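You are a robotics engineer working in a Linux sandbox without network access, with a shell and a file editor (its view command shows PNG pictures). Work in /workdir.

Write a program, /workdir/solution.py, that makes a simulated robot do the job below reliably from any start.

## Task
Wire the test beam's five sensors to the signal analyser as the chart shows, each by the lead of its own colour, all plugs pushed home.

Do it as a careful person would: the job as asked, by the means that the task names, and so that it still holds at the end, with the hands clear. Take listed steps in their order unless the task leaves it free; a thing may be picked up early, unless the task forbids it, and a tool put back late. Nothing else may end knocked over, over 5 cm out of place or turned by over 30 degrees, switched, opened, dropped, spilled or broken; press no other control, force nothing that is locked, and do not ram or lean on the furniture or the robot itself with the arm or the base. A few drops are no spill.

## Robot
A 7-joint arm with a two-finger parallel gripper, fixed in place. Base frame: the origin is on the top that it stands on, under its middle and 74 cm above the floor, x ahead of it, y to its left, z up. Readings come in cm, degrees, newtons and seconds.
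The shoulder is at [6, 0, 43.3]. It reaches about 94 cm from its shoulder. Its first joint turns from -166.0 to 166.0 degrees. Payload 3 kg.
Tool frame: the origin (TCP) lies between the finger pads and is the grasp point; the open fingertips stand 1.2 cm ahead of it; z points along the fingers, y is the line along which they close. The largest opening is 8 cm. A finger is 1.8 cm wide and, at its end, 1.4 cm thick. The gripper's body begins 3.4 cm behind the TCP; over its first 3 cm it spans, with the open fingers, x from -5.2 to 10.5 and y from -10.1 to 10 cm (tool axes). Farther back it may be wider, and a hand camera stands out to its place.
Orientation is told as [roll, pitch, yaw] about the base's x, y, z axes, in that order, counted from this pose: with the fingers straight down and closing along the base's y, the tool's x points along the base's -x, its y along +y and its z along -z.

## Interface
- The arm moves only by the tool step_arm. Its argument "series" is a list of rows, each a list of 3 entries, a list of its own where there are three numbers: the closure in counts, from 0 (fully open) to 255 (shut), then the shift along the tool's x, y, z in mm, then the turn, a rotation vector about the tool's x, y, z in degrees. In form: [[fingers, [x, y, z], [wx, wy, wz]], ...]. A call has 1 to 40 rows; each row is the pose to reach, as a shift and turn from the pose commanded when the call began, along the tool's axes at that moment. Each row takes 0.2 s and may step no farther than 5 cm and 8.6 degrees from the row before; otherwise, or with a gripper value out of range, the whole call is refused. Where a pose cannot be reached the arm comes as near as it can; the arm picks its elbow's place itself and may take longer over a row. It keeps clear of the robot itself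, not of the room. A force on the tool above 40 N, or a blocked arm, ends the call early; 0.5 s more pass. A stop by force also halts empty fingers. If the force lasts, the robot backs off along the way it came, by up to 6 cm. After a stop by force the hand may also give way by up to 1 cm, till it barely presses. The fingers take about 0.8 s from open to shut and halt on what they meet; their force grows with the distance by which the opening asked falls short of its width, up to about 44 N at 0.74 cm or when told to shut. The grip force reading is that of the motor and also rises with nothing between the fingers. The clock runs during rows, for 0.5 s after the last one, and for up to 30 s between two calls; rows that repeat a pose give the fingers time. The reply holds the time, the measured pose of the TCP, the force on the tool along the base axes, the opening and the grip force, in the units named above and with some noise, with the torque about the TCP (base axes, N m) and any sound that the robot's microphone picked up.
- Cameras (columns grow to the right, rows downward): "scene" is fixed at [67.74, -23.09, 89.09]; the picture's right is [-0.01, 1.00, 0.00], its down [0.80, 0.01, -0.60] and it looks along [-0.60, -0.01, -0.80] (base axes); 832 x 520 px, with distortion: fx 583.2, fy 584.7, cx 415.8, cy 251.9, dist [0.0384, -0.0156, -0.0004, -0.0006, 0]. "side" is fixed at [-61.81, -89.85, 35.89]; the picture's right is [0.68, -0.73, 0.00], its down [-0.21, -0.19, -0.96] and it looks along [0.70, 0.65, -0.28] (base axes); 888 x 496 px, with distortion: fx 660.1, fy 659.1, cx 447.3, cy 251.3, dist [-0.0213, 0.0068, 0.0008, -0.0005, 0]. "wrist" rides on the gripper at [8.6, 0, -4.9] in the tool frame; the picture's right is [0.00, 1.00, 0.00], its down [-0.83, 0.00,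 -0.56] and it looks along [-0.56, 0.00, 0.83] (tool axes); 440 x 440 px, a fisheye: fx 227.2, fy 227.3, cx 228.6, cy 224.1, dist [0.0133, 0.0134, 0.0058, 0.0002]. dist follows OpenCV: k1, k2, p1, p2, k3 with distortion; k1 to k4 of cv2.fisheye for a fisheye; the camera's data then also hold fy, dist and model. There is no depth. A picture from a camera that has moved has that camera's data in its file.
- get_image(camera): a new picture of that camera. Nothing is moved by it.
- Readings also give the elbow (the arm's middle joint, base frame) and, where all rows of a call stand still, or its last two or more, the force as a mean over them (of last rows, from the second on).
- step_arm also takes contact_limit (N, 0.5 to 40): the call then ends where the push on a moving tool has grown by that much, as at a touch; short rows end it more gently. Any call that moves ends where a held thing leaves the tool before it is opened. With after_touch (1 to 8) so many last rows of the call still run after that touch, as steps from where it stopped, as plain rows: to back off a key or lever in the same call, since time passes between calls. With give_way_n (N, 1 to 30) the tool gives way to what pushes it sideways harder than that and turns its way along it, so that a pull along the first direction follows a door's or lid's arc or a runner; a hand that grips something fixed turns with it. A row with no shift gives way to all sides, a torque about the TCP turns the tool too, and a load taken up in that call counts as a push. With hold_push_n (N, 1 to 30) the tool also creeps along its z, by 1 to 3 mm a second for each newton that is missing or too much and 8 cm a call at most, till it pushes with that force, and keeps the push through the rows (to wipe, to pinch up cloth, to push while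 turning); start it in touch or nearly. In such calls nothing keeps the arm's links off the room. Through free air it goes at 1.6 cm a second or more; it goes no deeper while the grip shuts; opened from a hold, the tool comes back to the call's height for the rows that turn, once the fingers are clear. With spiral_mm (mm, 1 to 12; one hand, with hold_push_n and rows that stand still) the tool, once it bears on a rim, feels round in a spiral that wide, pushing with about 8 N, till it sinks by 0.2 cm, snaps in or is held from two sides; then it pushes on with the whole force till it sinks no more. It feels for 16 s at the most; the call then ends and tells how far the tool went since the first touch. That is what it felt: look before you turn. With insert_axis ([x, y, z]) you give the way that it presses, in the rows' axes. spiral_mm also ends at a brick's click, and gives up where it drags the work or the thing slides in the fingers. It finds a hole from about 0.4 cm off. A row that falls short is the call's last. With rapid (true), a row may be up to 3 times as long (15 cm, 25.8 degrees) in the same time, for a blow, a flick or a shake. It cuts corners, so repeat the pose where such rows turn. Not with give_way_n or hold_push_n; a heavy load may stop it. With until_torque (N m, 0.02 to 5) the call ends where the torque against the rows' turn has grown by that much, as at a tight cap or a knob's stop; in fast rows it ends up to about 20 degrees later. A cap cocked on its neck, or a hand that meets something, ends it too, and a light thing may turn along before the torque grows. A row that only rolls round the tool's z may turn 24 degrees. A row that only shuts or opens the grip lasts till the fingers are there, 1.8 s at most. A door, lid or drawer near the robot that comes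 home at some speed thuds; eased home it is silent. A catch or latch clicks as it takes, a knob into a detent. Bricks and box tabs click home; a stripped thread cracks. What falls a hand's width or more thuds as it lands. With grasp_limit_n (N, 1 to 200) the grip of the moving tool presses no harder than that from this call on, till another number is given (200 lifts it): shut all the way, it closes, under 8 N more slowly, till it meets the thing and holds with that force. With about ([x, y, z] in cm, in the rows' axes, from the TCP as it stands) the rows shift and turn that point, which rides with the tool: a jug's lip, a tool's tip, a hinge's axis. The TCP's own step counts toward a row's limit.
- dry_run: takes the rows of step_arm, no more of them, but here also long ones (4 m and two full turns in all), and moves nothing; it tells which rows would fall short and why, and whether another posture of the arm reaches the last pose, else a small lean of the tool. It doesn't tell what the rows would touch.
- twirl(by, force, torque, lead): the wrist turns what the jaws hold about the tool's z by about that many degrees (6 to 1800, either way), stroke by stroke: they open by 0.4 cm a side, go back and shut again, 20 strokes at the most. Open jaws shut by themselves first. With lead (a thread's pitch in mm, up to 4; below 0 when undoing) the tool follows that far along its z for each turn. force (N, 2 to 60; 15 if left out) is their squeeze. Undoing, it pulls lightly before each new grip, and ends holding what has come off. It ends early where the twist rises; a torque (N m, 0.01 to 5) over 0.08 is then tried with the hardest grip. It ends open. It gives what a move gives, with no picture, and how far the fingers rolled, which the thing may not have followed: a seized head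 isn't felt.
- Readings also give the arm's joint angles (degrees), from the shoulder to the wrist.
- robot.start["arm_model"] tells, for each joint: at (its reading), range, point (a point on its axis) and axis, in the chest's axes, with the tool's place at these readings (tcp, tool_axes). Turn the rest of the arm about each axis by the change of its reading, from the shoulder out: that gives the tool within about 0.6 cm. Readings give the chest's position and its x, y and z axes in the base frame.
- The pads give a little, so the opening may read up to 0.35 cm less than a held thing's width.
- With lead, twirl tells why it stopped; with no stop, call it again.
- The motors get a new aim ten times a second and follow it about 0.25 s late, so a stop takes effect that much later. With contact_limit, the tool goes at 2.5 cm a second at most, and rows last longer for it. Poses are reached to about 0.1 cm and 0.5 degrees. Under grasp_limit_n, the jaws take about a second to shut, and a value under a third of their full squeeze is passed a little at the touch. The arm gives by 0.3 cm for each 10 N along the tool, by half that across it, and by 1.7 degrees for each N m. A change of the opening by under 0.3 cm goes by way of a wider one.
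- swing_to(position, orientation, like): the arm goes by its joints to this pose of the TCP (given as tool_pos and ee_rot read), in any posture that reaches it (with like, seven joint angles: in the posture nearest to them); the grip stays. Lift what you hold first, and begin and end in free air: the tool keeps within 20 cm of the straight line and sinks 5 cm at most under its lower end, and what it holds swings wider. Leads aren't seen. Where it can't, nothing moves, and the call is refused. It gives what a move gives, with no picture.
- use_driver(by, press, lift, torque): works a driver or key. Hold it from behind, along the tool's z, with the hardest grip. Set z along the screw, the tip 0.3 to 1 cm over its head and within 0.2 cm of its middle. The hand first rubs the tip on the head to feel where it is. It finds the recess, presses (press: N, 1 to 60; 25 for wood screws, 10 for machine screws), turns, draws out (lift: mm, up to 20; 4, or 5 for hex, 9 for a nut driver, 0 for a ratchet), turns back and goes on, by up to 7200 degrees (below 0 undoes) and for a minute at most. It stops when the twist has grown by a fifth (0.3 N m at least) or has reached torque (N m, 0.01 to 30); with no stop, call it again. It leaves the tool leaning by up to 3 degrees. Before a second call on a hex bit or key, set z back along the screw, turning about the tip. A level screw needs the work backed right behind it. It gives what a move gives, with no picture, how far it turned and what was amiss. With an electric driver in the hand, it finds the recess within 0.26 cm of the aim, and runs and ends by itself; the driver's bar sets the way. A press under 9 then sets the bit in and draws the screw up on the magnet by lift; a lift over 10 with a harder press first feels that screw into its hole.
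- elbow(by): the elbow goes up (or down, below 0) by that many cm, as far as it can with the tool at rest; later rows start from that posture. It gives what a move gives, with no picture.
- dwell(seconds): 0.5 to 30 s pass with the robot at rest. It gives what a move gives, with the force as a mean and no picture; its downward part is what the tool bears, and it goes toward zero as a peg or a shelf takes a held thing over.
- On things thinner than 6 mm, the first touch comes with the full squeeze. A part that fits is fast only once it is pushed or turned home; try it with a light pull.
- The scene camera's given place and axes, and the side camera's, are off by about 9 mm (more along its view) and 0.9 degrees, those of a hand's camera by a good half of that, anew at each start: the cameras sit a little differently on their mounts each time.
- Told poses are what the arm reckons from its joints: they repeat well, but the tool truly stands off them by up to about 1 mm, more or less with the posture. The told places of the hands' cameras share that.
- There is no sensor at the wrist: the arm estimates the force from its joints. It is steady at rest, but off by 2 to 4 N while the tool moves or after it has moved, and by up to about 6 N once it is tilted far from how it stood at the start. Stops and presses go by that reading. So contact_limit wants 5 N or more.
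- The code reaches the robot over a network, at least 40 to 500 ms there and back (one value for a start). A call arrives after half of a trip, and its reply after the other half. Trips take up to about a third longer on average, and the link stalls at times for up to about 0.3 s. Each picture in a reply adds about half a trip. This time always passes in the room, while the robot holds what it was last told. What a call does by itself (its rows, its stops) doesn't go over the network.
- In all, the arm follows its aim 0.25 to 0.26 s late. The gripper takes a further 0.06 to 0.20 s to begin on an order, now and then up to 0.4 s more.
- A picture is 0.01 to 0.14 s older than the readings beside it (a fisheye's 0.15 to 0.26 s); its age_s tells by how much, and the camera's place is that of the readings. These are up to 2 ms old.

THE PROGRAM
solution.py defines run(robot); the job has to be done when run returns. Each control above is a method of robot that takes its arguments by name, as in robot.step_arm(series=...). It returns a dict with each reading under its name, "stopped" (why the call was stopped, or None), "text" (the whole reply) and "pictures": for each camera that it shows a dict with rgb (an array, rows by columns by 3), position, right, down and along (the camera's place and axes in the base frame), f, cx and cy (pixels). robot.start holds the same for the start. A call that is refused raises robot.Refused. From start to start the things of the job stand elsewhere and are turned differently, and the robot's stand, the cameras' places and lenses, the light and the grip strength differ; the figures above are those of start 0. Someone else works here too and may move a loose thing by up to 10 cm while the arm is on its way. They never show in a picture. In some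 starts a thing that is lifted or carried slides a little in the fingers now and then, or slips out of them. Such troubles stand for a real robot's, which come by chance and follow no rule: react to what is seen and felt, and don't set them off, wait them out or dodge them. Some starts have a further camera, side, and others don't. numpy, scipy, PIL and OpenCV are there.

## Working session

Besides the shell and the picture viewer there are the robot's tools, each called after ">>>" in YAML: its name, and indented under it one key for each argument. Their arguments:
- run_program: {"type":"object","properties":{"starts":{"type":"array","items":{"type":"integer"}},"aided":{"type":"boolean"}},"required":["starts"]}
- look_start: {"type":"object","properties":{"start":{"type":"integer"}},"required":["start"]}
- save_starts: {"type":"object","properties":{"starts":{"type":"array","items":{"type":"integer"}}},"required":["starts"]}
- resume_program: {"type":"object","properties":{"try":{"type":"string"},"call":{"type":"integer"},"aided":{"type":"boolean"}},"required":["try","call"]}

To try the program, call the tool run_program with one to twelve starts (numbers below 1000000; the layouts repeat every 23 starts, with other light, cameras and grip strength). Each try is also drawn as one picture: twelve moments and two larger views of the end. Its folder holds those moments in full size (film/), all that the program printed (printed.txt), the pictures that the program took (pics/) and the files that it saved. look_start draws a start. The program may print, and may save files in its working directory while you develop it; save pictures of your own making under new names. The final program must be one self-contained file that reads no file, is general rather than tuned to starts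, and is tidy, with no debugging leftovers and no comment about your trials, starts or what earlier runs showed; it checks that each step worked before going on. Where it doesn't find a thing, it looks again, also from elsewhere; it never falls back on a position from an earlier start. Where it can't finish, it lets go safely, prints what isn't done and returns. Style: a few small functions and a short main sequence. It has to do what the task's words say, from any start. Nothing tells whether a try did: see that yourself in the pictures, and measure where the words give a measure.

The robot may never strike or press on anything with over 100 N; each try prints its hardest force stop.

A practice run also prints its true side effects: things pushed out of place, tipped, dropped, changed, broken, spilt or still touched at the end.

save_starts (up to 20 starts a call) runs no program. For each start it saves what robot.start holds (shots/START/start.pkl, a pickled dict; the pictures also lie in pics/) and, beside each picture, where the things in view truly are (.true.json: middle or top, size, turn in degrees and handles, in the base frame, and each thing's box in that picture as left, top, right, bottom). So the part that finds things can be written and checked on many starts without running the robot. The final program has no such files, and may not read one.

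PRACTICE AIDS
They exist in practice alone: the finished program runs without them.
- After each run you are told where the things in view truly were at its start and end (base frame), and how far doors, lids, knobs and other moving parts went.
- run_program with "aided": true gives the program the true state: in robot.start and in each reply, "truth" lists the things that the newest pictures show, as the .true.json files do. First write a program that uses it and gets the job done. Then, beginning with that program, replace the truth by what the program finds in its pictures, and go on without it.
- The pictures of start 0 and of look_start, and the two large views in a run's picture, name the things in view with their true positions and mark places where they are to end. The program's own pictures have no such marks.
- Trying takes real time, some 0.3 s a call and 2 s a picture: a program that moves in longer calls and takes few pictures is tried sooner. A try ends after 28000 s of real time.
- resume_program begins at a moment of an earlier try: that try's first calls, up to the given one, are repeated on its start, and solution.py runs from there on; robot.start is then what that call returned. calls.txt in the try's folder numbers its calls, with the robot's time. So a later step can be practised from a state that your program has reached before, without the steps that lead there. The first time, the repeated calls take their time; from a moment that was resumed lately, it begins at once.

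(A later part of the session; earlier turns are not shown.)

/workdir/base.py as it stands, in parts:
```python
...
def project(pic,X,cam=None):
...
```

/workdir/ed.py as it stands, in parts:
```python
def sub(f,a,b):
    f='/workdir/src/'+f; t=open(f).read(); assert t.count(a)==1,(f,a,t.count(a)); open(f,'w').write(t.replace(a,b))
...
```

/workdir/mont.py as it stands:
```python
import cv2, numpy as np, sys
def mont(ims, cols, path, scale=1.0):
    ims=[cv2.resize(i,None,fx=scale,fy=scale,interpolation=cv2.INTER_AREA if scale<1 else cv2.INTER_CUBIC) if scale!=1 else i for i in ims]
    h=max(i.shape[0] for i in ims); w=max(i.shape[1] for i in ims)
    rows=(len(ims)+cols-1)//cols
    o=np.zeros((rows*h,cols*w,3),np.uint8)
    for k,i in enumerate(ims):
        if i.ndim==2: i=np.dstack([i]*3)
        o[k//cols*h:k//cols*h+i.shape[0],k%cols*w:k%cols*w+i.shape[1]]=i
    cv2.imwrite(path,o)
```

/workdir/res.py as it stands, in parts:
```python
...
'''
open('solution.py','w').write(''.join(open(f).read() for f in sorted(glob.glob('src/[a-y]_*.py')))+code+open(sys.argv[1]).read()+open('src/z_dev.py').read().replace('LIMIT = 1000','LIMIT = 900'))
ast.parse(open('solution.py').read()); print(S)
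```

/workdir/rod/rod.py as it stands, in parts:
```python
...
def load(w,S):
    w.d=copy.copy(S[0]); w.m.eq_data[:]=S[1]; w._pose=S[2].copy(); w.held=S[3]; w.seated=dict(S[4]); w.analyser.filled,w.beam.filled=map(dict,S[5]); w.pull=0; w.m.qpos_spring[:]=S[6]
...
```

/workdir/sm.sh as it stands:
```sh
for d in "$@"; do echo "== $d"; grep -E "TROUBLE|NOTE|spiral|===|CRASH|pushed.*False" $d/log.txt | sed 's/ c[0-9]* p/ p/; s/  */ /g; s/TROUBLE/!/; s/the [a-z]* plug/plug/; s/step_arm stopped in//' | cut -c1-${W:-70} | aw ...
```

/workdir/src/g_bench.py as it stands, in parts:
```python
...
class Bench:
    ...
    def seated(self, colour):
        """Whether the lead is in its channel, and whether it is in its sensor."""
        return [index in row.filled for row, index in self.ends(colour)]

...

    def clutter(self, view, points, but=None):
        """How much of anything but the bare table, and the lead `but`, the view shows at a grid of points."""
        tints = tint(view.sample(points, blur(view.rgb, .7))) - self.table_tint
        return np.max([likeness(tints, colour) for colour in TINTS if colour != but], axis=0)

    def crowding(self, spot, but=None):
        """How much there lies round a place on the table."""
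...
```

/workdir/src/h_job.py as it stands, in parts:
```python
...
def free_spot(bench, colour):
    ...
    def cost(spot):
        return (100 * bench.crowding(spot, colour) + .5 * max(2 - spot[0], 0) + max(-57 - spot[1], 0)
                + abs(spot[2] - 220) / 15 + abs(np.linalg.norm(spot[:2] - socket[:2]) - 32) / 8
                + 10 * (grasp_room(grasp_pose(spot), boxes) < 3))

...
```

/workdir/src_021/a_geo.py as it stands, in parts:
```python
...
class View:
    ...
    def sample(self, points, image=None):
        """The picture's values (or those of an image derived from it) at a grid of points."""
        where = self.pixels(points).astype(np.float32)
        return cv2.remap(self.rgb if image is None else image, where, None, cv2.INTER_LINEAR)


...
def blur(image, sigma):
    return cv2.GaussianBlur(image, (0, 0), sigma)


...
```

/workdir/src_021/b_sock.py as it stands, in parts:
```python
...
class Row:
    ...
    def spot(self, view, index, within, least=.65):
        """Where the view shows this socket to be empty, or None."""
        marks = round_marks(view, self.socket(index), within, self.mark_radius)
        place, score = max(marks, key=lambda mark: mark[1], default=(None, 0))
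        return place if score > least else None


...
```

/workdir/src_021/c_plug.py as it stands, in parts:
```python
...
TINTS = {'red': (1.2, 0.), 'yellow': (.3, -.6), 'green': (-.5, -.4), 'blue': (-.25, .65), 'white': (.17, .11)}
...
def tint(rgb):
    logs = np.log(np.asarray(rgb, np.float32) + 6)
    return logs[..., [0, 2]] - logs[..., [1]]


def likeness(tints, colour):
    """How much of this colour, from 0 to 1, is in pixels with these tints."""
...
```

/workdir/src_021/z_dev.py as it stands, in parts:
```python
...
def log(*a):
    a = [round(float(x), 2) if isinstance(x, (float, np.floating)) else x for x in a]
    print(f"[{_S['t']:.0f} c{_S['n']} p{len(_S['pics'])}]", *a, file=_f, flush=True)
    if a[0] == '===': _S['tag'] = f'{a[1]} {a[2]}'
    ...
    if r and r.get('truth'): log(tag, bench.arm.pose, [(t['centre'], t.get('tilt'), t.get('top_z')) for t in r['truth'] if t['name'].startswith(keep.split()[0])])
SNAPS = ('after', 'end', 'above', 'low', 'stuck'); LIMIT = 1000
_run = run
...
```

>>> resume_program:
  try: "016_start0"
  call: 237
  aided: true

```text
start 0: the program ran to its end; ended at 734 s after 74 calls; force stops 0; side effects: none; picture: runs/022_start0/film.png
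truly, at the start (base frame, cm): red lead middle [-7.1, -31.8, 0.3]; red plug middle [-8.8, -18.9, 0.7], turned 180.0 degrees; red plug middle [-4.8, -18.9, 0.7], turned 0.0 degrees; yellow lead middle [9.3, -60.9, 0.3]; yellow plug middle [-3.6, -62.9, 0.7], turned -90.0 degrees; yellow plug middle [-3.6, -58.9, 0.7], turned 90.0 degrees; green lead middle [0.0, -31.9, 0.3]; green plug middle [-2.0, -18.9, 0.7], turned 180.0 degrees; green plug middle [1.9, -18.9, 0.7], turned 0.0 degrees; blue lead middle [11.5, -51.8, 0.3]; blue plug middle [-1.1, -55.0, 0.7], turned -85.0 degrees; blue plug middle [-1.5, -51.0, 0.7], turned 96.0 degrees; white lead middle [7.1, -33.2, 0.3]; white plug middle [5.0, -20.2, 0.7], turned 180.0 degrees; white plug middle [8.9, -20.3, 0.7], turned 0.0 degrees
truly, at the end (base frame, cm): red lead middle [23.9, -6.1, 7.2]; red plug middle [23.0, -20.2, 6.6], turned 167.0 degrees; red plug middle [22.5, 13.0, 7.0], turned 134.0 degrees; yellow lead middle [22.6, -10.2, 7.7]; yellow plug middle [23.1, -24.2, 6.5], turned 147.0 degrees; yellow plug middle [22.5, 8.2, 6.9], turned 102.0 degrees; green lead middle [24.6, -8.1, 5.7]; green plug middle [22.9, -16.3, 6.5], turned 173.0 degrees; green plug middle [22.5, 3.4, 6.9], turned 95.0 degrees; blue lead middle [23.1, -20.4, 9.6]; blue plug middle [23.4, -36.2, 6.5], turned 165.0 degrees; blue plug middle [22.4, -1.4, 6.9], turned 74.0 degrees; white lead middle [24.9, -21.0, 7.3]; white plug middle [23.2, -28.3, 6.5], turned 170.0 degrees; white plug middle [22.4, -6.2, 7.0], turned 93.0 degrees; signal analyser middle [23.2, -26.3, 2.6], turned -89.0 degrees
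```

```bash
cd /workdir; cut -c1-260 runs/022_start0/log.txt
```

```text
[568 c2 p1] socket [22.44 -6.14  5.67] [-0.09 -0.04  0.  ] 1.26
[568 c3 p2] above [ 21.84  -6.39  17.36  19.92 -45.1    0.28] [([23.0, -19.0, 10.4], None, 20.7), ([23.2, -28.3, 6.5], 1, None), ([21.0, -6.7, 16.6], 1, None)]
[584 c7 p2] pushed [ 0.12 -0.01 -1.08] [1.6, 1.9, -0.6] True
[593 c13 p4] after [ 13.98 -41.    26.05 -59.36 -45.2   -0.14] [([24.9, -21.0, 7.3], None, 11.1), ([23.2, -28.3, 6.5], 1, None), ([22.4, -6.2, 7.0], 2, None)]
[593 c13 p4] === blue 0
[599 c16 p5] plugs blue [array([ -1.68, -51.27, 189.75,   0.92]), array([ -1.28, -54.97, 187.5 ,   0.9 ]), array([ -3.  , -75.6 , 189.75,   0.65]), array([-14.52, -75.55, 313.5 ,   0.58]), array([-12.33, -66.85,  99.75,   0.56])]
[599 c16 p5] options [(2.524708, array([ -1.68, -51.27, 189.75]), (0, 45, 0)), (0.6993754, array([ -1.28, -54.97, 187.5 ]), (0, 45, 0))]
[605 c19 p6] close [ -1.2  -54.9  185.25] 0.94 (0, 45, 0)
[605 c19 p6] under [ 0. -0. -0.] 0.0
[613 c22 p6] down 0.01
[614 c23 p6] gripped 0.01 1.26
[616 c24 p6] azimuth -15.0 0.35
[616 c24 p6] spot [ -1.03 -45.11 200.  ]
[637 c30 p7] socket [ 23.4  -36.22   5.25] [-0.01  0.05  0.  ] 1.26
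[637 c31 p8] above [ 22.74 -36.07  16.84 -13.5  -45.2   -0.  ] [([9.6, -35.2, 6.8], None, 20.0), ([21.8, -35.9, 16.1], 1, None), ([-10.0, -39.7, 0.7], 90, None)]
[646 c34 p8] pushed [ 0.09 -0.04 -1.14] [-0.1, 2.0, 0.2] True
[653 c38 p9] after [ 13.96 -40.97  25.98 -59.24 -44.9    0.14] [([9.5, -34.2, 3.9], None, 10.6), ([23.4, -36.3, 6.5], 1, None), ([-10.0, -39.7, 0.7], 90, None)]
[653 c38 p9] === blue 0
[660 c41 p10] plugs blue [array([-10.3 , -39.65, 184.5 ,   0.82]), array([ -3.08, -75.52, 187.5 ,   0.68]), array([ 17.15, -25.3 ,   9.75,   0.58]), array([-12.35, -66.87, 100.5 ,   0.56])]
[660 c41 p10] options [(0.028575446, array([-10.3 , -39.65, 184.5 ]), (0, 45, 0))]
[671 c44 p10] flattened [ 0.03 -0.02 -0.05]
[675 c48 p11] close [-10.1  -39.27 183.  ] 0.86 (0, 45, 0)
[675 c48 p11] under [ 0. -0. -0.] 0.0
[683 c51 p11] down -0.02
[685 c52 p11] gripped -0.02 1.26
[686 c53 p11] azimuth 0.0 0.5
[701 c58 p12] socket [22.44 -1.34  5.67] None 1.26
[701 c59 p13] above [ 21.68  -1.39  17.22   0.18 -45.2   -0.28] [([22.1, -20.3, 13.6], None, 20.5), ([23.4, -36.2, 6.5], 1, None), ([20.7, -1.4, 16.5], 1, None)]
[710 c62 p13] pushed [ 0.08 -0.01 -1.19] [-1.6, 1.1, 0.4] True
[718 c66 p14] after [ 14.08 -41.05  25.96 -58.74 -45.3    0.14] [([23.1, -20.4, 9.6], None, 11.3), ([23.4, -36.2, 6.5], 1, None), ([22.4, -1.4, 6.9], 2, None)]
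[729 c72 p16] []
[733 c74 p17] end [ 13.93 -41.03  30.05 179.87  19.8    0.19] [([23.1, -20.4, 9.6], None, 11.3), ([23.4, -36.2, 6.5], 1, None), ([22.4, -1.4, 6.9], 2, None)]
[733 c74 p17] real 304.07
```

```bash
cd /workdir; cat > land2.py <<'E'
import re,sys,glob,numpy as np,ast
for d in sys.argv[1:]:
    L=open(d+'/log.txt').read().split('\n'); spot=None
    for l in L:
        if '===' in l: col=l.split()[-2]; spot=None
        if '] spot' in l: spot=np.array([float(x) for x in l.split('spot')[1].strip(' []').split()])
        if '] after' in l and spot is not None:
            T=ast.literal_eval(l[l.index('[(['):]) if '[([' in l else []
            far=[t for t in T if t[1] is not None and t[0][2]<4]
            if len(far)==1:
                p=np.array(far[0][0][:2])-spot[:2]; a=np.radians(spot[2])
                print(d[5:],col,spot,far[0][:2],'along %.1f side %.1f'%(p@[np.cos(a),np.sin(a)],p@[-np.sin(a),np.cos(a)]))
E
python land2.py runs/016_* runs/015_* runs/014_* runs/022_* 2>&1 | head -50
```

```text
016_start0 green [ -0.26 -43.81 230.  ] ([0.2, -40.5, 0.7], 90) along -2.8 side -1.8
016_start0 red [ -1.06 -44.27 225.  ] ([-1.3, -44.7, 0.7], 90) along 0.5 side 0.1
016_start0 yellow [ -1.42 -44.79 220.  ] ([-4.6, -40.6, 0.7], 90) along -0.3 side -5.3
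016_start0 white [  1.9  -43.14 215.  ] ([4.3, -39.7, 0.7], 90) along -3.9 side -1.4
016_start0 white [  1.9  -43.14 215.  ] ([3.5, -51.7, 0.7], 90) along 3.6 side 7.9
016_start12 green [  2.31 -44.76 235.  ] ([2.1, -39.7, 0.7], 90) along -4.0 side -3.1
016_start12 red [  0.82 -45.3  230.  ] ([-1.6, -39.3, 0.7], 90) along -3.0 side -5.7
016_start12 yellow [ -2.13 -43.81 220.  ] ([-1.5, -40.9, 0.7], 90) along -2.4 side -1.8
016_start12 white [  2.18 -43.95 220.  ] ([0.0, -48.9, 0.7], 90) along 4.9 side 2.4
016_start12 white [  2.18 -43.95 220.  ] ([14.1, -30.5, 1.1], 70) along -17.8 side -2.6
016_start2 green [  1.75 -45.2  235.  ] ([3.4, -48.9, 1.2], 77) along 2.1 side 3.5
016_start2 red [ -0.27 -42.44 225.  ] ([0.0, -40.0, 0.7], 90) along -1.9 side -1.5
016_start2 yellow [ -0.59 -35.88 215.  ] ([-14.2, -25.0, -6.8], 7) along 4.9 side -16.7
016_start22 green [  2.42 -44.01 235.  ] ([1.9, -39.1, 0.7], 90) along -3.7 side -3.2
016_start22 yellow [  1.98 -43.78 225.  ] ([-3.5, -42.4, 0.7], 90) along 2.9 side -4.9
016_start22 white [  1.82 -44.56 220.  ] ([0.3, -43.2, 0.7], 90) along 0.3 side -2.0
016_start22 blue [  0.92 -47.56 210.  ] ([-5.4, -46.1, 0.7], 90) along 4.7 side -4.4
015_start0 green [ -0.25 -43.82 230.  ] ([-5.5, -42.8, 0.7], 90) along 2.6 side -4.7
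015_start0 red [ -1.05 -44.28 225.  ] ([1.1, -41.8, 0.7], 90) along -3.3 side -0.2
015_start12 green [  2.3  -44.75 235.  ] ([2.7, -48.9, 1.3], 60) along 3.2 side 2.7
015_start12 red [ 4.000e-02 -4.188e+01  2.250e+02] ([0.7, -41.2, 0.7], 90) along -0.9 side -0.0
015_start2 green [  1.75 -45.19 235.  ] ([0.2, -41.5, 0.7], 90) along -2.1 side -3.4
015_start2 red [  1.93 -44.21 230.  ] ([3.3, -50.9, 1.2], 78) along 4.2 side 5.3
015_start22 green [  2.42 -44.02 235.  ] ([3.4, -42.6, 0.7], 90) along -1.7 side -0.0
015_start22 red [  2.58 -43.04 230.  ] ([2.2, -41.3, 0.7], 90) along -1.1 side -1.4
015_start22 yellow [  2.01 -43.74 225.  ] ([-2.9, -39.9, 0.7], 90) along 0.8 side -6.2
014_start0 yellow [ -1.42 -44.79 220.  ] ([-14.3, -28.5, -6.6], 7) along -0.6 side -20.8
014_start0 yellow [ -1.42 -44.79 220.  ] ([0.1, -46.9, 0.7], 90) along 0.2 side 2.6
014_start0 blue [-1.50e-01 -4.72e+01  2.05e+02] ([-5.3, -45.6, 0.7], 90) along 4.0 side -3.6
014_start0 red [  6.98 -47.94 240.  ] ([7.6, -45.5, 0.7], 90) along -2.4 side -0.7
014_start0 white [  1.99 -49.43 225.  ] ([0.7, -46.4, 0.7], 90) along -1.2 side -3.1
014_start0 white [  1.99 -49.43 225.  ] ([1.8, -44.7, 0.8], 85) along -3.2 side -3.5
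014_start0 green [ -4.84 -32.22 210.  ] ([23.0, -37.6, 0.7], 90) along -21.4 side 18.6
014_start12 yellow [  1.18 -44.47 225.  ] ([-2.7, -41.5, 0.7], 89) along 0.6 side -4.8
014_start12 blue [ -2.01 -46.21 205.  ] ([-14.3, -39.0, -8.0], 3) along 8.1 side -11.7
014_start12 blue [ -0.97 -48.23 210.  ] ([-2.9, -47.9, 0.7], 90) along 1.5 side -1.3
014_start12 red [  4.32 -45.48 235.  ] ([2.5, -46.1, 0.7], 90) along 1.6 side -1.1
014_start12 green [ -1.56 -35.84 220.  ] ([-4.4, -28.1, 0.7], 90) along -2.8 side -7.8
014_start12 green [ -1.56 -35.84 220.  ] ([-1.4, -36.1, 0.7], 90) along 0.0 side 0.3
014_start12 green [ -1.62 -32.48 215.  ] ([-3.2, -34.8, 0.7], 90) along 2.6 side 1.0
014_start12 green [ -1.62 -32.48 215.  ] ([-4.4, -33.9, 0.7], 90) along 3.1 side -0.4
014_start12 green [ -1.56 -35.84 220.  ] ([-0.9, -36.2, 0.7], 90) along -0.3 side 0.7
014_start12 green [ -1.62 -32.48 215.  ] ([-2.6, -35.9, 0.7], 90) along 2.8 side 2.2
014_start12 green [ -1.62 -32.48 215.  ] ([-1.0, -36.6, 0.7], 90) along 1.9 side 3.7
014_start12 green [ -1.62 -32.48 215.  ] ([-1.6, -36.4, 0.7], 90) along 2.2 side 3.2
014_start12 green [ -1.62 -32.48 215.  ] ([-3.1, -32.9, 0.7], 90) along 1.5 side -0.5
014_start12 green [ -1.56 -35.84 220.  ] ([-0.3, -37.2, 0.7], 90) along -0.1 side 1.9
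014_start12 green [ -1.62 -32.48 215.  ] ([-2.2, -35.1, 0.7], 90) along 2.0 side 1.8
014_start12 green [ -1.62 -32.48 215.  ] ([-2.9, -33.2, 0.7], 90) along 1.5 side -0.1
014_start12 green [ -1.56 -35.84 220.  ] ([-0.1, -37.3, 0.7], 90) along -0.2 side 2.1
```

View /workdir/runs/022_start0/film.png

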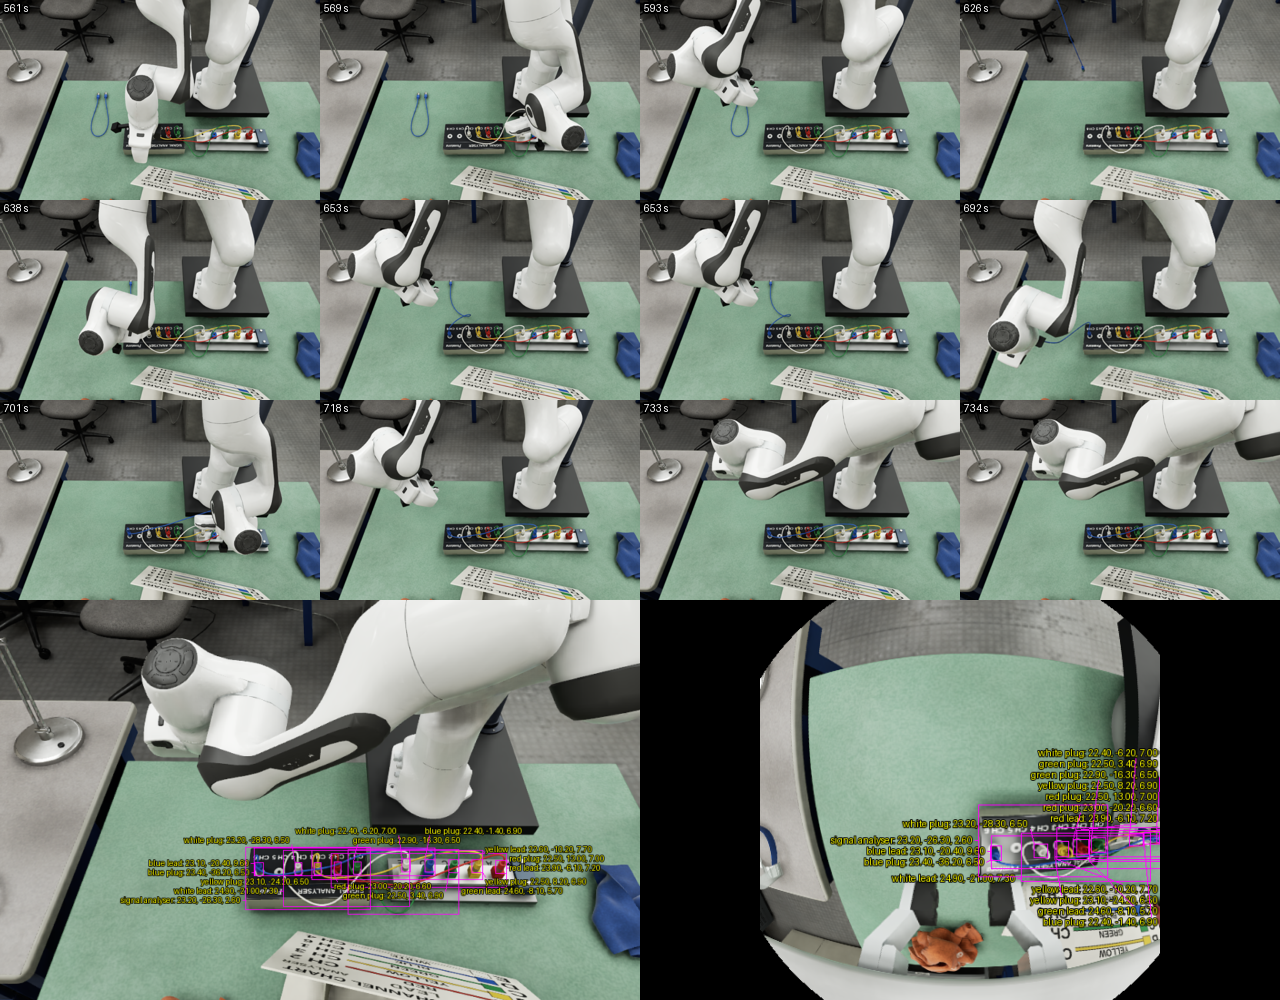

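```bash
cd /workdir; cat > lay.py <<'E'
import pickle,sys,cv2,numpy as np
from mont import mont
from base import project
I=[]
for s in sys.argv[1:]:
    st=pickle.load(open(f'shots/{s}/start.pkl','rb')); best=None
    x,y=np.meshgrid(np.arange(-14,34,.125),np.arange(-74,-10,.125),indexing='ij'); P=np.dstack([x,y,0*x+.3])
    p=st['pictures']['scene']
    i=cv2.remap(p['rgb'][...,::-1],project(p,P).astype(np.float32),None,cv2.INTER_CUBIC); cv2.putText(i,s,(5,20),0,.7,(0,255,255),2); I.append(i)
mont(I,3,'v/b.png')
E
python lay.py 3 7 9 11 15 17 18 20 21 1 4 5
```

```text
(no output)
```

View /workdir/v/b.png

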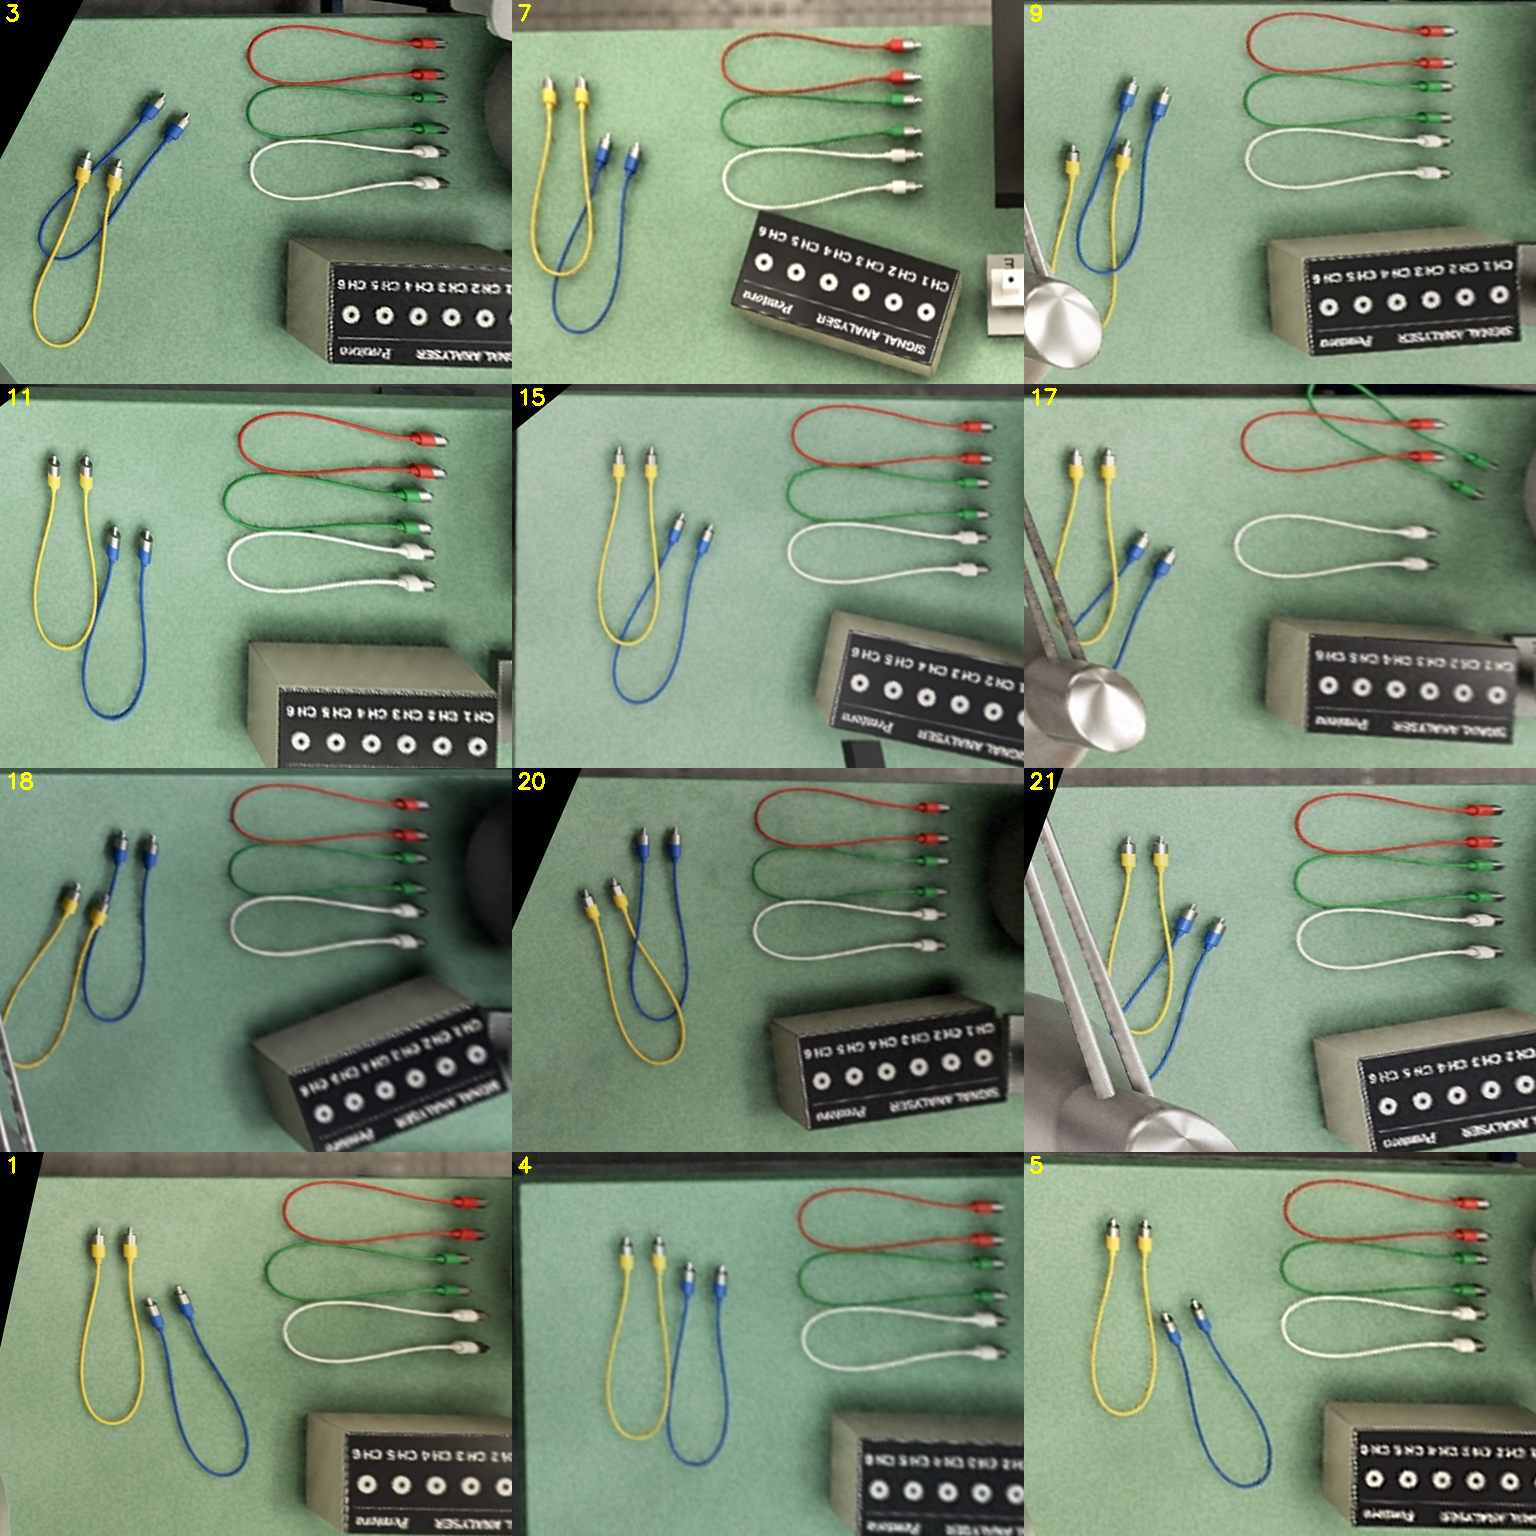

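```bash
cd /workdir; python - <<'E'
from ed import *
sub('g_bench.py','''    def clutter(self, view, points, but=None):
        """How much of anything but the bare table, and the lead `but`, the view shows at a grid of points."""
        tints = tint(view.sample(points, blur(view.rgb, .7))) - self.table_tint
        return np.max([likeness(tints, colour) for colour in TINTS if colour != but], axis=0)
''','''    def clutter(self, view, points, but=None):
        """How much of the loose leads, other than `but`, the view shows at a grid of points."""
        tints = tint(view.sample(points, blur(view.rgb, .7))) - self.table_tint
        loose = [colour for colour in TINTS if colour != but and not (but and all(self.seated(colour)))]
        return np.max([0 * tints[..., 0]] + [likeness(tints, colour) for colour in loose], axis=0)
''')
sub('h_job.py','.5 * max(2 - spot[0], 0)','.7 * max(3 - spot[0], 0)')
E
sed -i 's/LIMIT = 1000/LIMIT = 1050/' src/z_dev.py; sed -i 's/LIMIT = 1000/LIMIT = 1050/' res.py; sed -i "s/SNAPS = ('after', 'end', 'above', 'low', 'stuck')/SNAPS = ('after', 'end')/" src/z_dev.py; sh mk.sh
```

```text
1177 solution.py
```

>>> run_program:
  starts: [7,17,18,20]
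  aided: true

```text
start 7: the program ran to its end; ended at 930 s after 392 calls; force stops 0; side effects: none; picture: runs/023_start7/film.png
truly, at the start (base frame, cm): red lead middle [-7.1, -36.8, 0.3]; red plug middle [-8.8, -23.9, 0.7], turned 180.0 degrees; red plug middle [-4.8, -23.9, 0.7], turned 0.0 degrees; yellow lead middle [9.3, -66.3, 0.4]; yellow plug middle [-3.6, -67.7, 0.7], turned -90.0 degrees; yellow plug middle [-3.6, -63.7, 0.7], turned -90.0 degrees; green lead middle [0.0, -36.9, 0.3]; green plug middle [-2.0, -23.9, 0.7], turned 180.0 degrees; green plug middle [1.9, -23.9, 0.7], turned 0.0 degrees; blue lead middle [16.7, -62.9, 0.3]; blue plug middle [3.7, -61.1, 0.7], turned -108.0 degrees; blue plug middle [4.9, -57.5, 0.7], turned 73.0 degrees; white lead middle [7.1, -36.8, 0.3]; white plug middle [4.8, -23.9, 0.7], turned 180.0 degrees; white plug middle [8.8, -23.9, 0.7], turned 0.0 degrees; signal analyser middle [22.9, -30.8, 2.6], turned -108.0 degrees
truly, at the end (base frame, cm): red lead middle [22.9, -10.4, 8.0]; red plug middle [24.8, -25.1, 6.5], turned 148.0 degrees; red plug middle [22.5, 8.0, 6.9], turned 74.0 degrees; yellow lead middle [22.7, -15.0, 9.3]; yellow plug middle [23.5, -28.9, 6.5], turned 136.0 degrees; yellow plug middle [22.5, 3.2, 6.9], turned 105.0 degrees; green lead middle [26.1, -13.8, 6.0]; green plug middle [25.9, -21.3, 6.7], turned 151.0 degrees; green plug middle [22.5, -1.6, 6.9], turned 127.0 degrees; blue lead middle [20.1, -24.6, 9.1]; blue plug middle [19.8, -40.3, 6.5], turned 151.0 degrees; blue plug middle [22.5, -6.4, 6.9], turned 74.0 degrees; white lead middle [22.2, -24.6, 8.2]; white plug middle [22.3, -32.7, 6.5], turned 151.0 degrees; white plug middle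 [22.6, -11.2, 7.2], turned 49.0 degrees; signal analyser middle [22.9, -30.8, 2.6], turned -108.0 degrees
truly, parts that move: desk lamp switch slides from 0 (shut) to 2 (open) mm: -0 at the start, -0 to -0 on the way, -0 at the end
All five sensors are wired.

start 17: the program ran to its end; ended at 1050 s after 436 calls; force stops 0; side effects: hk white lead b is still touched; picture: runs/023_start17/film.png
truly, at the start (base frame, cm): red lead middle [-6.6, -36.8, 0.4]; red plug middle [-8.9, -23.9, 0.7], turned 0.0 degrees; red plug middle [-4.8, -23.9, 0.7], turned 0.0 degrees; yellow lead middle [9.3, -66.3, 0.5]; yellow plug middle [-3.6, -67.7, 0.7], turned -90.0 degrees; yellow plug middle [-3.6, -63.7, 0.7], turned -90.0 degrees; green lead middle [-8.4, -29.4, 0.2]; green plug middle [-4.0, -17.1, 0.7], turned -28.0 degrees; green plug middle [-0.5, -18.9, 0.7], turned -28.0 degrees; blue lead middle [18.7, -64.8, 0.3]; blue plug middle [6.6, -60.0, 0.7], turned -120.0 degrees; blue plug middle [8.6, -56.7, 0.7], turned 60.0 degrees; white lead middle [6.6, -37.8, 0.3]; white plug middle [4.7, -24.9, 0.7], turned 180.0 degrees; white plug middle [8.6, -24.9, 0.7], turned 0.0 degrees; channel chart middle [46.9, -19.5, 13.3], turned -89.0 degrees
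truly, at the end (base frame, cm): red lead middle [23.6, -10.9, 8.0]; red plug middle [22.5, 8.0, 6.9], turned -45.0 degrees; red plug middle [22.4, -25.3, 6.5], turned 164.0 degrees; yellow lead middle [22.0, -15.0, 7.5]; yellow plug middle [22.2, -29.2, 6.5], turned 152.0 degrees; yellow plug middle [22.5, 3.2, 6.9], turned 107.0 degrees; green lead middle [24.3, -13.1, 5.7]; green plug middle [22.6, -21.3, 6.5], turned -177.0 degrees; green plug middle [22.5, -1.6, 6.9], turned 127.0 degrees; blue lead middle [20.5, -63.6, 0.3]; blue plug middle [9.3, -59.1, 0.7], turned -120.0 degrees; blue plug middle [9.3, -55.7, 0.7], turned -127.0 degrees; white lead middle [24.5, -27.9, 6.4]; white plug middle [22.0, -33.2, 6.5], turned 165.0 degrees; white plug middle [22.4, -11.2, 8.0], turned -150.0 degrees; sensor test beam middle [22.5, 1.0, 2.8], turned -90.0 degrees
truly, parts that move: desk lamp switch slides from 0 (shut) to 2 (open) mm: -0 at the start, -0 to -0 on the way, -0 at the end

start 18: the program ran to its end; ended at 801 s after 290 calls; force stops 2, the hardest at 40 N; side effects: none; picture: runs/023_start18/film.png
truly, at the start (base frame, cm): red lead middle [-7.1, -31.8, 0.3]; red plug middle [-8.8, -18.9, 0.7], turned 180.0 degrees; red plug middle [-4.8, -18.9, 0.7], turned 0.0 degrees; yellow lead middle [16.3, -65.3, 0.3]; yellow plug middle [3.6, -62.4, 0.7], turned -112.0 degrees; yellow plug middle [5.1, -58.7, 0.7], turned 69.0 degrees; green lead middle [0.0, -31.9, 0.3]; green plug middle [-2.0, -18.9, 0.7], turned 180.0 degrees; green plug middle [1.9, -18.9, 0.7], turned 0.0 degrees; blue lead middle [10.0, -55.9, 0.3]; blue plug middle [-3.0, -56.3, 0.7], turned -98.0 degrees; blue plug middle [-2.5, -52.4, 0.7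], turned 83.0 degrees; white lead middle [7.1, -31.8, 0.3]; white plug middle [4.8, -18.9, 0.7], turned 180.0 degrees; white plug middle [8.8, -18.9, 0.7], turned 0.0 degrees; signal analyser middle [23.1, -25.3, 2.6], turned -69.0 degrees
truly, at the end (base frame, cm): red lead middle [21.3, -5.5, 7.4]; red plug middle [20.9, -19.7, 6.5], turned -177.0 degrees; red plug middle [22.5, 13.0, 6.9], turned 152.0 degrees; yellow lead middle [21.4, -9.3, 7.4]; yellow plug middle [22.4, -23.4, 6.5], turned 170.0 degrees; yellow plug middle [22.5, 8.2, 6.9], turned 71.0 degrees; green lead middle [22.8, -8.0, 5.9]; green plug middle [19.5, -16.0, 6.6], turned 172.0 degrees; green plug middle [22.5, 3.4, 7.0], turned 155.0 degrees; blue lead middle [24.9, -19.6, 8.3]; blue plug middle [26.7, -34.6, 6.5], turned 164.0 degrees; blue plug middle [22.4, -1.4, 7.0], turned 163.0 degrees; white lead middle [25.7, -19.0, 6.5]; white plug middle [23.8, -27.2, 6.5], turned 174.0 degrees; white plug middle [22.4, -6.2, 7.0], turned 45.0 degrees; signal analyser middle [23.1, -25.3, 2.6], turned -69.0 degrees
All five sensors are wired.

start 20: the program ran to its end; ended at 913 s after 343 calls; force stops 1, the hardest at 40 N; side effects: none; picture: runs/023_start20/film.png
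truly, at the start (base frame, cm): red lead middle [-7.1, -31.8, 0.3]; red plug middle [-8.8, -18.9, 0.7], turned 180.0 degrees; red plug middle [-4.8, -18.9, 0.7], turned 0.0 degrees; yellow lead middle [15.5, -56.0, 0.3]; yellow plug middle [4.4, -62.8, 0.7], turned -68.0 degrees; yellow plug middle [2.9, -59.2, 0.7], turned 112.0 degrees; green lead middle [0.0, -31.9, 0.3]; green plug middle [-1.9, -18.9, 0.7], turned 180.0 degrees; green plug middle [2.0, -18.9, 0.7], turned 0.0 degrees; blue lead middle [9.4, -53.6, 0.4]; blue plug middle [-3.4, -56.1, 0.7], turned 91.0 degrees; blue plug middle [-3.5, -52.1, 0.7], turned 91.0 degrees; white lead middle [7.1, -31.8, 0.3]; white plug middle [4.8, -18.9, 0.7], turned 180.0 degrees; white plug middle [8.8, -18.9, 0.7], turned 0.0 degrees; signal analyser middle [22.7, -26.2, 2.6], turned -81.0 degrees
truly, at the end (base frame, cm): red lead middle [23.4, -6.0, 7.1]; red plug middle [21.8, -20.3, 6.5], turned 175.0 degrees; red plug middle [22.5, 12.9, 7.0], turned 162.0 degrees; yellow lead middle [21.8, -9.1, 7.3]; yellow plug middle [22.4, -24.2, 6.5], turned 173.0 degrees; yellow plug middle [22.5, 8.2, 6.9], turned 30.0 degrees; green lead middle [23.5, -7.8, 6.4]; green plug middle [21.2, -16.3, 6.5], turned -177.0 degrees; green plug middle [22.5, 3.4, 6.9], turned 75.0 degrees; blue lead middle [23.7, -20.3, 8.6]; blue plug middle [24.2, -36.1, 6.5], turned 179.0 degrees; blue plug middle [22.5, -1.4, 6.9], turned 151.0 degrees; white lead middle [25.1, -20.0, 7.0]; white plug middle [23.0, -28.2, 6.5], turned 175.0 degrees; white plug middle [22.5, -6.2, 6.9], turned 44.0 degrees; signal analyser middle [22.7, -26.2, 2.6], turned -81.0 degrees
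truly, parts that move: desk lamp switch slides from 0 (shut) to 2 (open) mm: -0 at the start, -0 to -0 on the way, -0 at the end
All five sensors are wired.
```

```bash
cd /workdir; sh sm.sh runs/023_*; tail -qn1 runs/023_*/log.txt; cat runs/023_*/printed.txt
```

```text
== runs/023_start17
[38 p6] === green 0 | [105 p10] === green 0 | [171 p14] === red 0 | [237 p18] === red 0 | [303 p22] === yellow 0 | [367 p26] === yellow 0 | [431 p30] === white 0 | [496 p34] === white 0 | [562 p37] pushed [ 0.03 0.11 -0.9 ] [0.4, 2.2, 8.4] False | [581 p38] pushed [ 0.09 0.04 -1.02] [1.5, 0.2, 10.2] False | [594 p39] pushed [ 0.08 0.1 -1.07] [-0.7, 1.1, 7.9] False | [607 p40] pushed [ 0.11 0.07 -0.96] [0.4, -0.4, 7.4] False | [620 p41] pushed [ 0.09 -0.02 -0.95] [0.6, -0.7, 6.7] False | [636 p42] pushed [ 0.09 0.08 -1.06] [0.8, -2.5, 8.5] False | [651 p43] pushed [ 0.08 0.02 -1.05] [1.8, -1.1, 7.8] False | [667 p44] pushed [ 0.07 0.04 -1.1 ] [0.3, -1.7, 8.3] False | [681 p45] pushed [ 0.08 0.05 -0.97] [0.2, 0.9, 5.1] False | [686 p46] ! plug_next_end a plug did not go into its socket | [708 p47] === white 1 | [729 p49] ! plug_next_end plug is not where it was | [731 p50] === white 2 | [750 p52] ! plug_next_end plug is not where it was | [752 p53] === white 3 | [771 p55] ! plug_next_end plug is not where it was | [774 p56] === white 4 | [792 p56] NOTE step_arm None ['heard: pop'] | [833 p58] === white 0 | [855 p60] ! plug_next_end plug is not where it was | [858 p61] === white 1 | [877 p63] ! plug_next_end plug is not where it was | [879 p64] === white 2 | [910 p66] ! plug_next_end plug is not held well | [926 p67] === white 3 | [996 p70] pushed [ 0.09 0.07 -0.5 ] [1.2, 0.2, 7.1] False | [1014 p71] pushed [ 0.04 -0.01 -0.42] [0.2, -1.3, 5.5] False | [1025 p72] pushed [ 0.06 0.06 -0.49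] [-0.2, -0.1, 6.1] False | [1038 p73] pushed [ 0.04 0.03 -0.55] [0.5, 1.2, 5.8] False | [1050 p74] pushed [ 0.1 0.03 -0.48] [-0.1, 1.2, 5.2] False | [1050 p74] CRASH Traceback (most recent call last): | 
== runs/023_start18
[43 p6] === green 0 | [115 p10] === green 0 | [190 p14] === red 0 | [265 p18] === red 0 | [340 p22] === yellow 0 | [411 p26] === yellow 0 | [484 p30] === white 0 | [558 p34] === white 0 | [640 p38] === blue 0 | [709 p42] === blue 0 | 
== runs/023_start20
[43 p6] === green 0 | [115 p10] === green 0 | [188 p14] === red 0 | [262 p18] === red 0 | [336 p22] === yellow 0 | [404 p26] === yellow 0 | [476 p30] === white 0 | [498 p33] ! plug_next_end plug is not where it was | [501 p34] === white 1 | [523 p36] ! plug_next_end plug is not where it was | [526 p37] === white 2 | [541 p38] ! plug_next_end a pose is out of reach | [541 p39] === white 3 | [588 p41] ! plug_next_end plug was hemmed in | [590 p42] === white 4 | [675 p46] === white 0 | [754 p50] === blue 0 | [823 p54] === blue 0 | 
== runs/023_start7
[37 p6] === green 0 | [102 p10] === green 0 | [157 p14] === red 0 | [221 p18] === red 0 | [277 p22] === yellow 0 | [340 p26] === yellow 0 | [402 p30] === white 0 | [442 p32] ! plug_next_end plug was hemmed in | [444 p33] === white 1 | [517 p37] === white 0 | [541 p39] ! plug_next_end plug is not where it was | [543 p40] === white 1 | [564 p42] ! plug_next_end plug is not where it was | [566 p43] === white 2 | [586 p45] ! plug_next_end plug is not where it was | [588 p46] === white 3 | [608 p48] ! plug_next_end plug is not where it was | [610 p49] === white 4 | [630 p49] NOTE step_arm None ['heard: pop'] | [670 p51] === white 0 | [734 p54] pushed [ 0.07 -0.04 -0.62] [1.2, 0.8, 3.7] False | [755 p55] pushed [ 0.03 -0.06 -0.49] [-1.3, 2.2, 5.8] False | [767 p56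] pushed [ 0.05 -0.07 -0.51] [-1.7, -0.1, 6.2] False | [788 p58] === blue 0 | [851 p62] === blue 0 | 
[1050 c437 p74] real 1662.18
[800 c290 p49] real 1093.17
[912 c343 p61] real 1254.64
[930 c392 p69] real 1427.9
All five sensors are wired.
All five sensors are wired.
All five sensors are wired.
```

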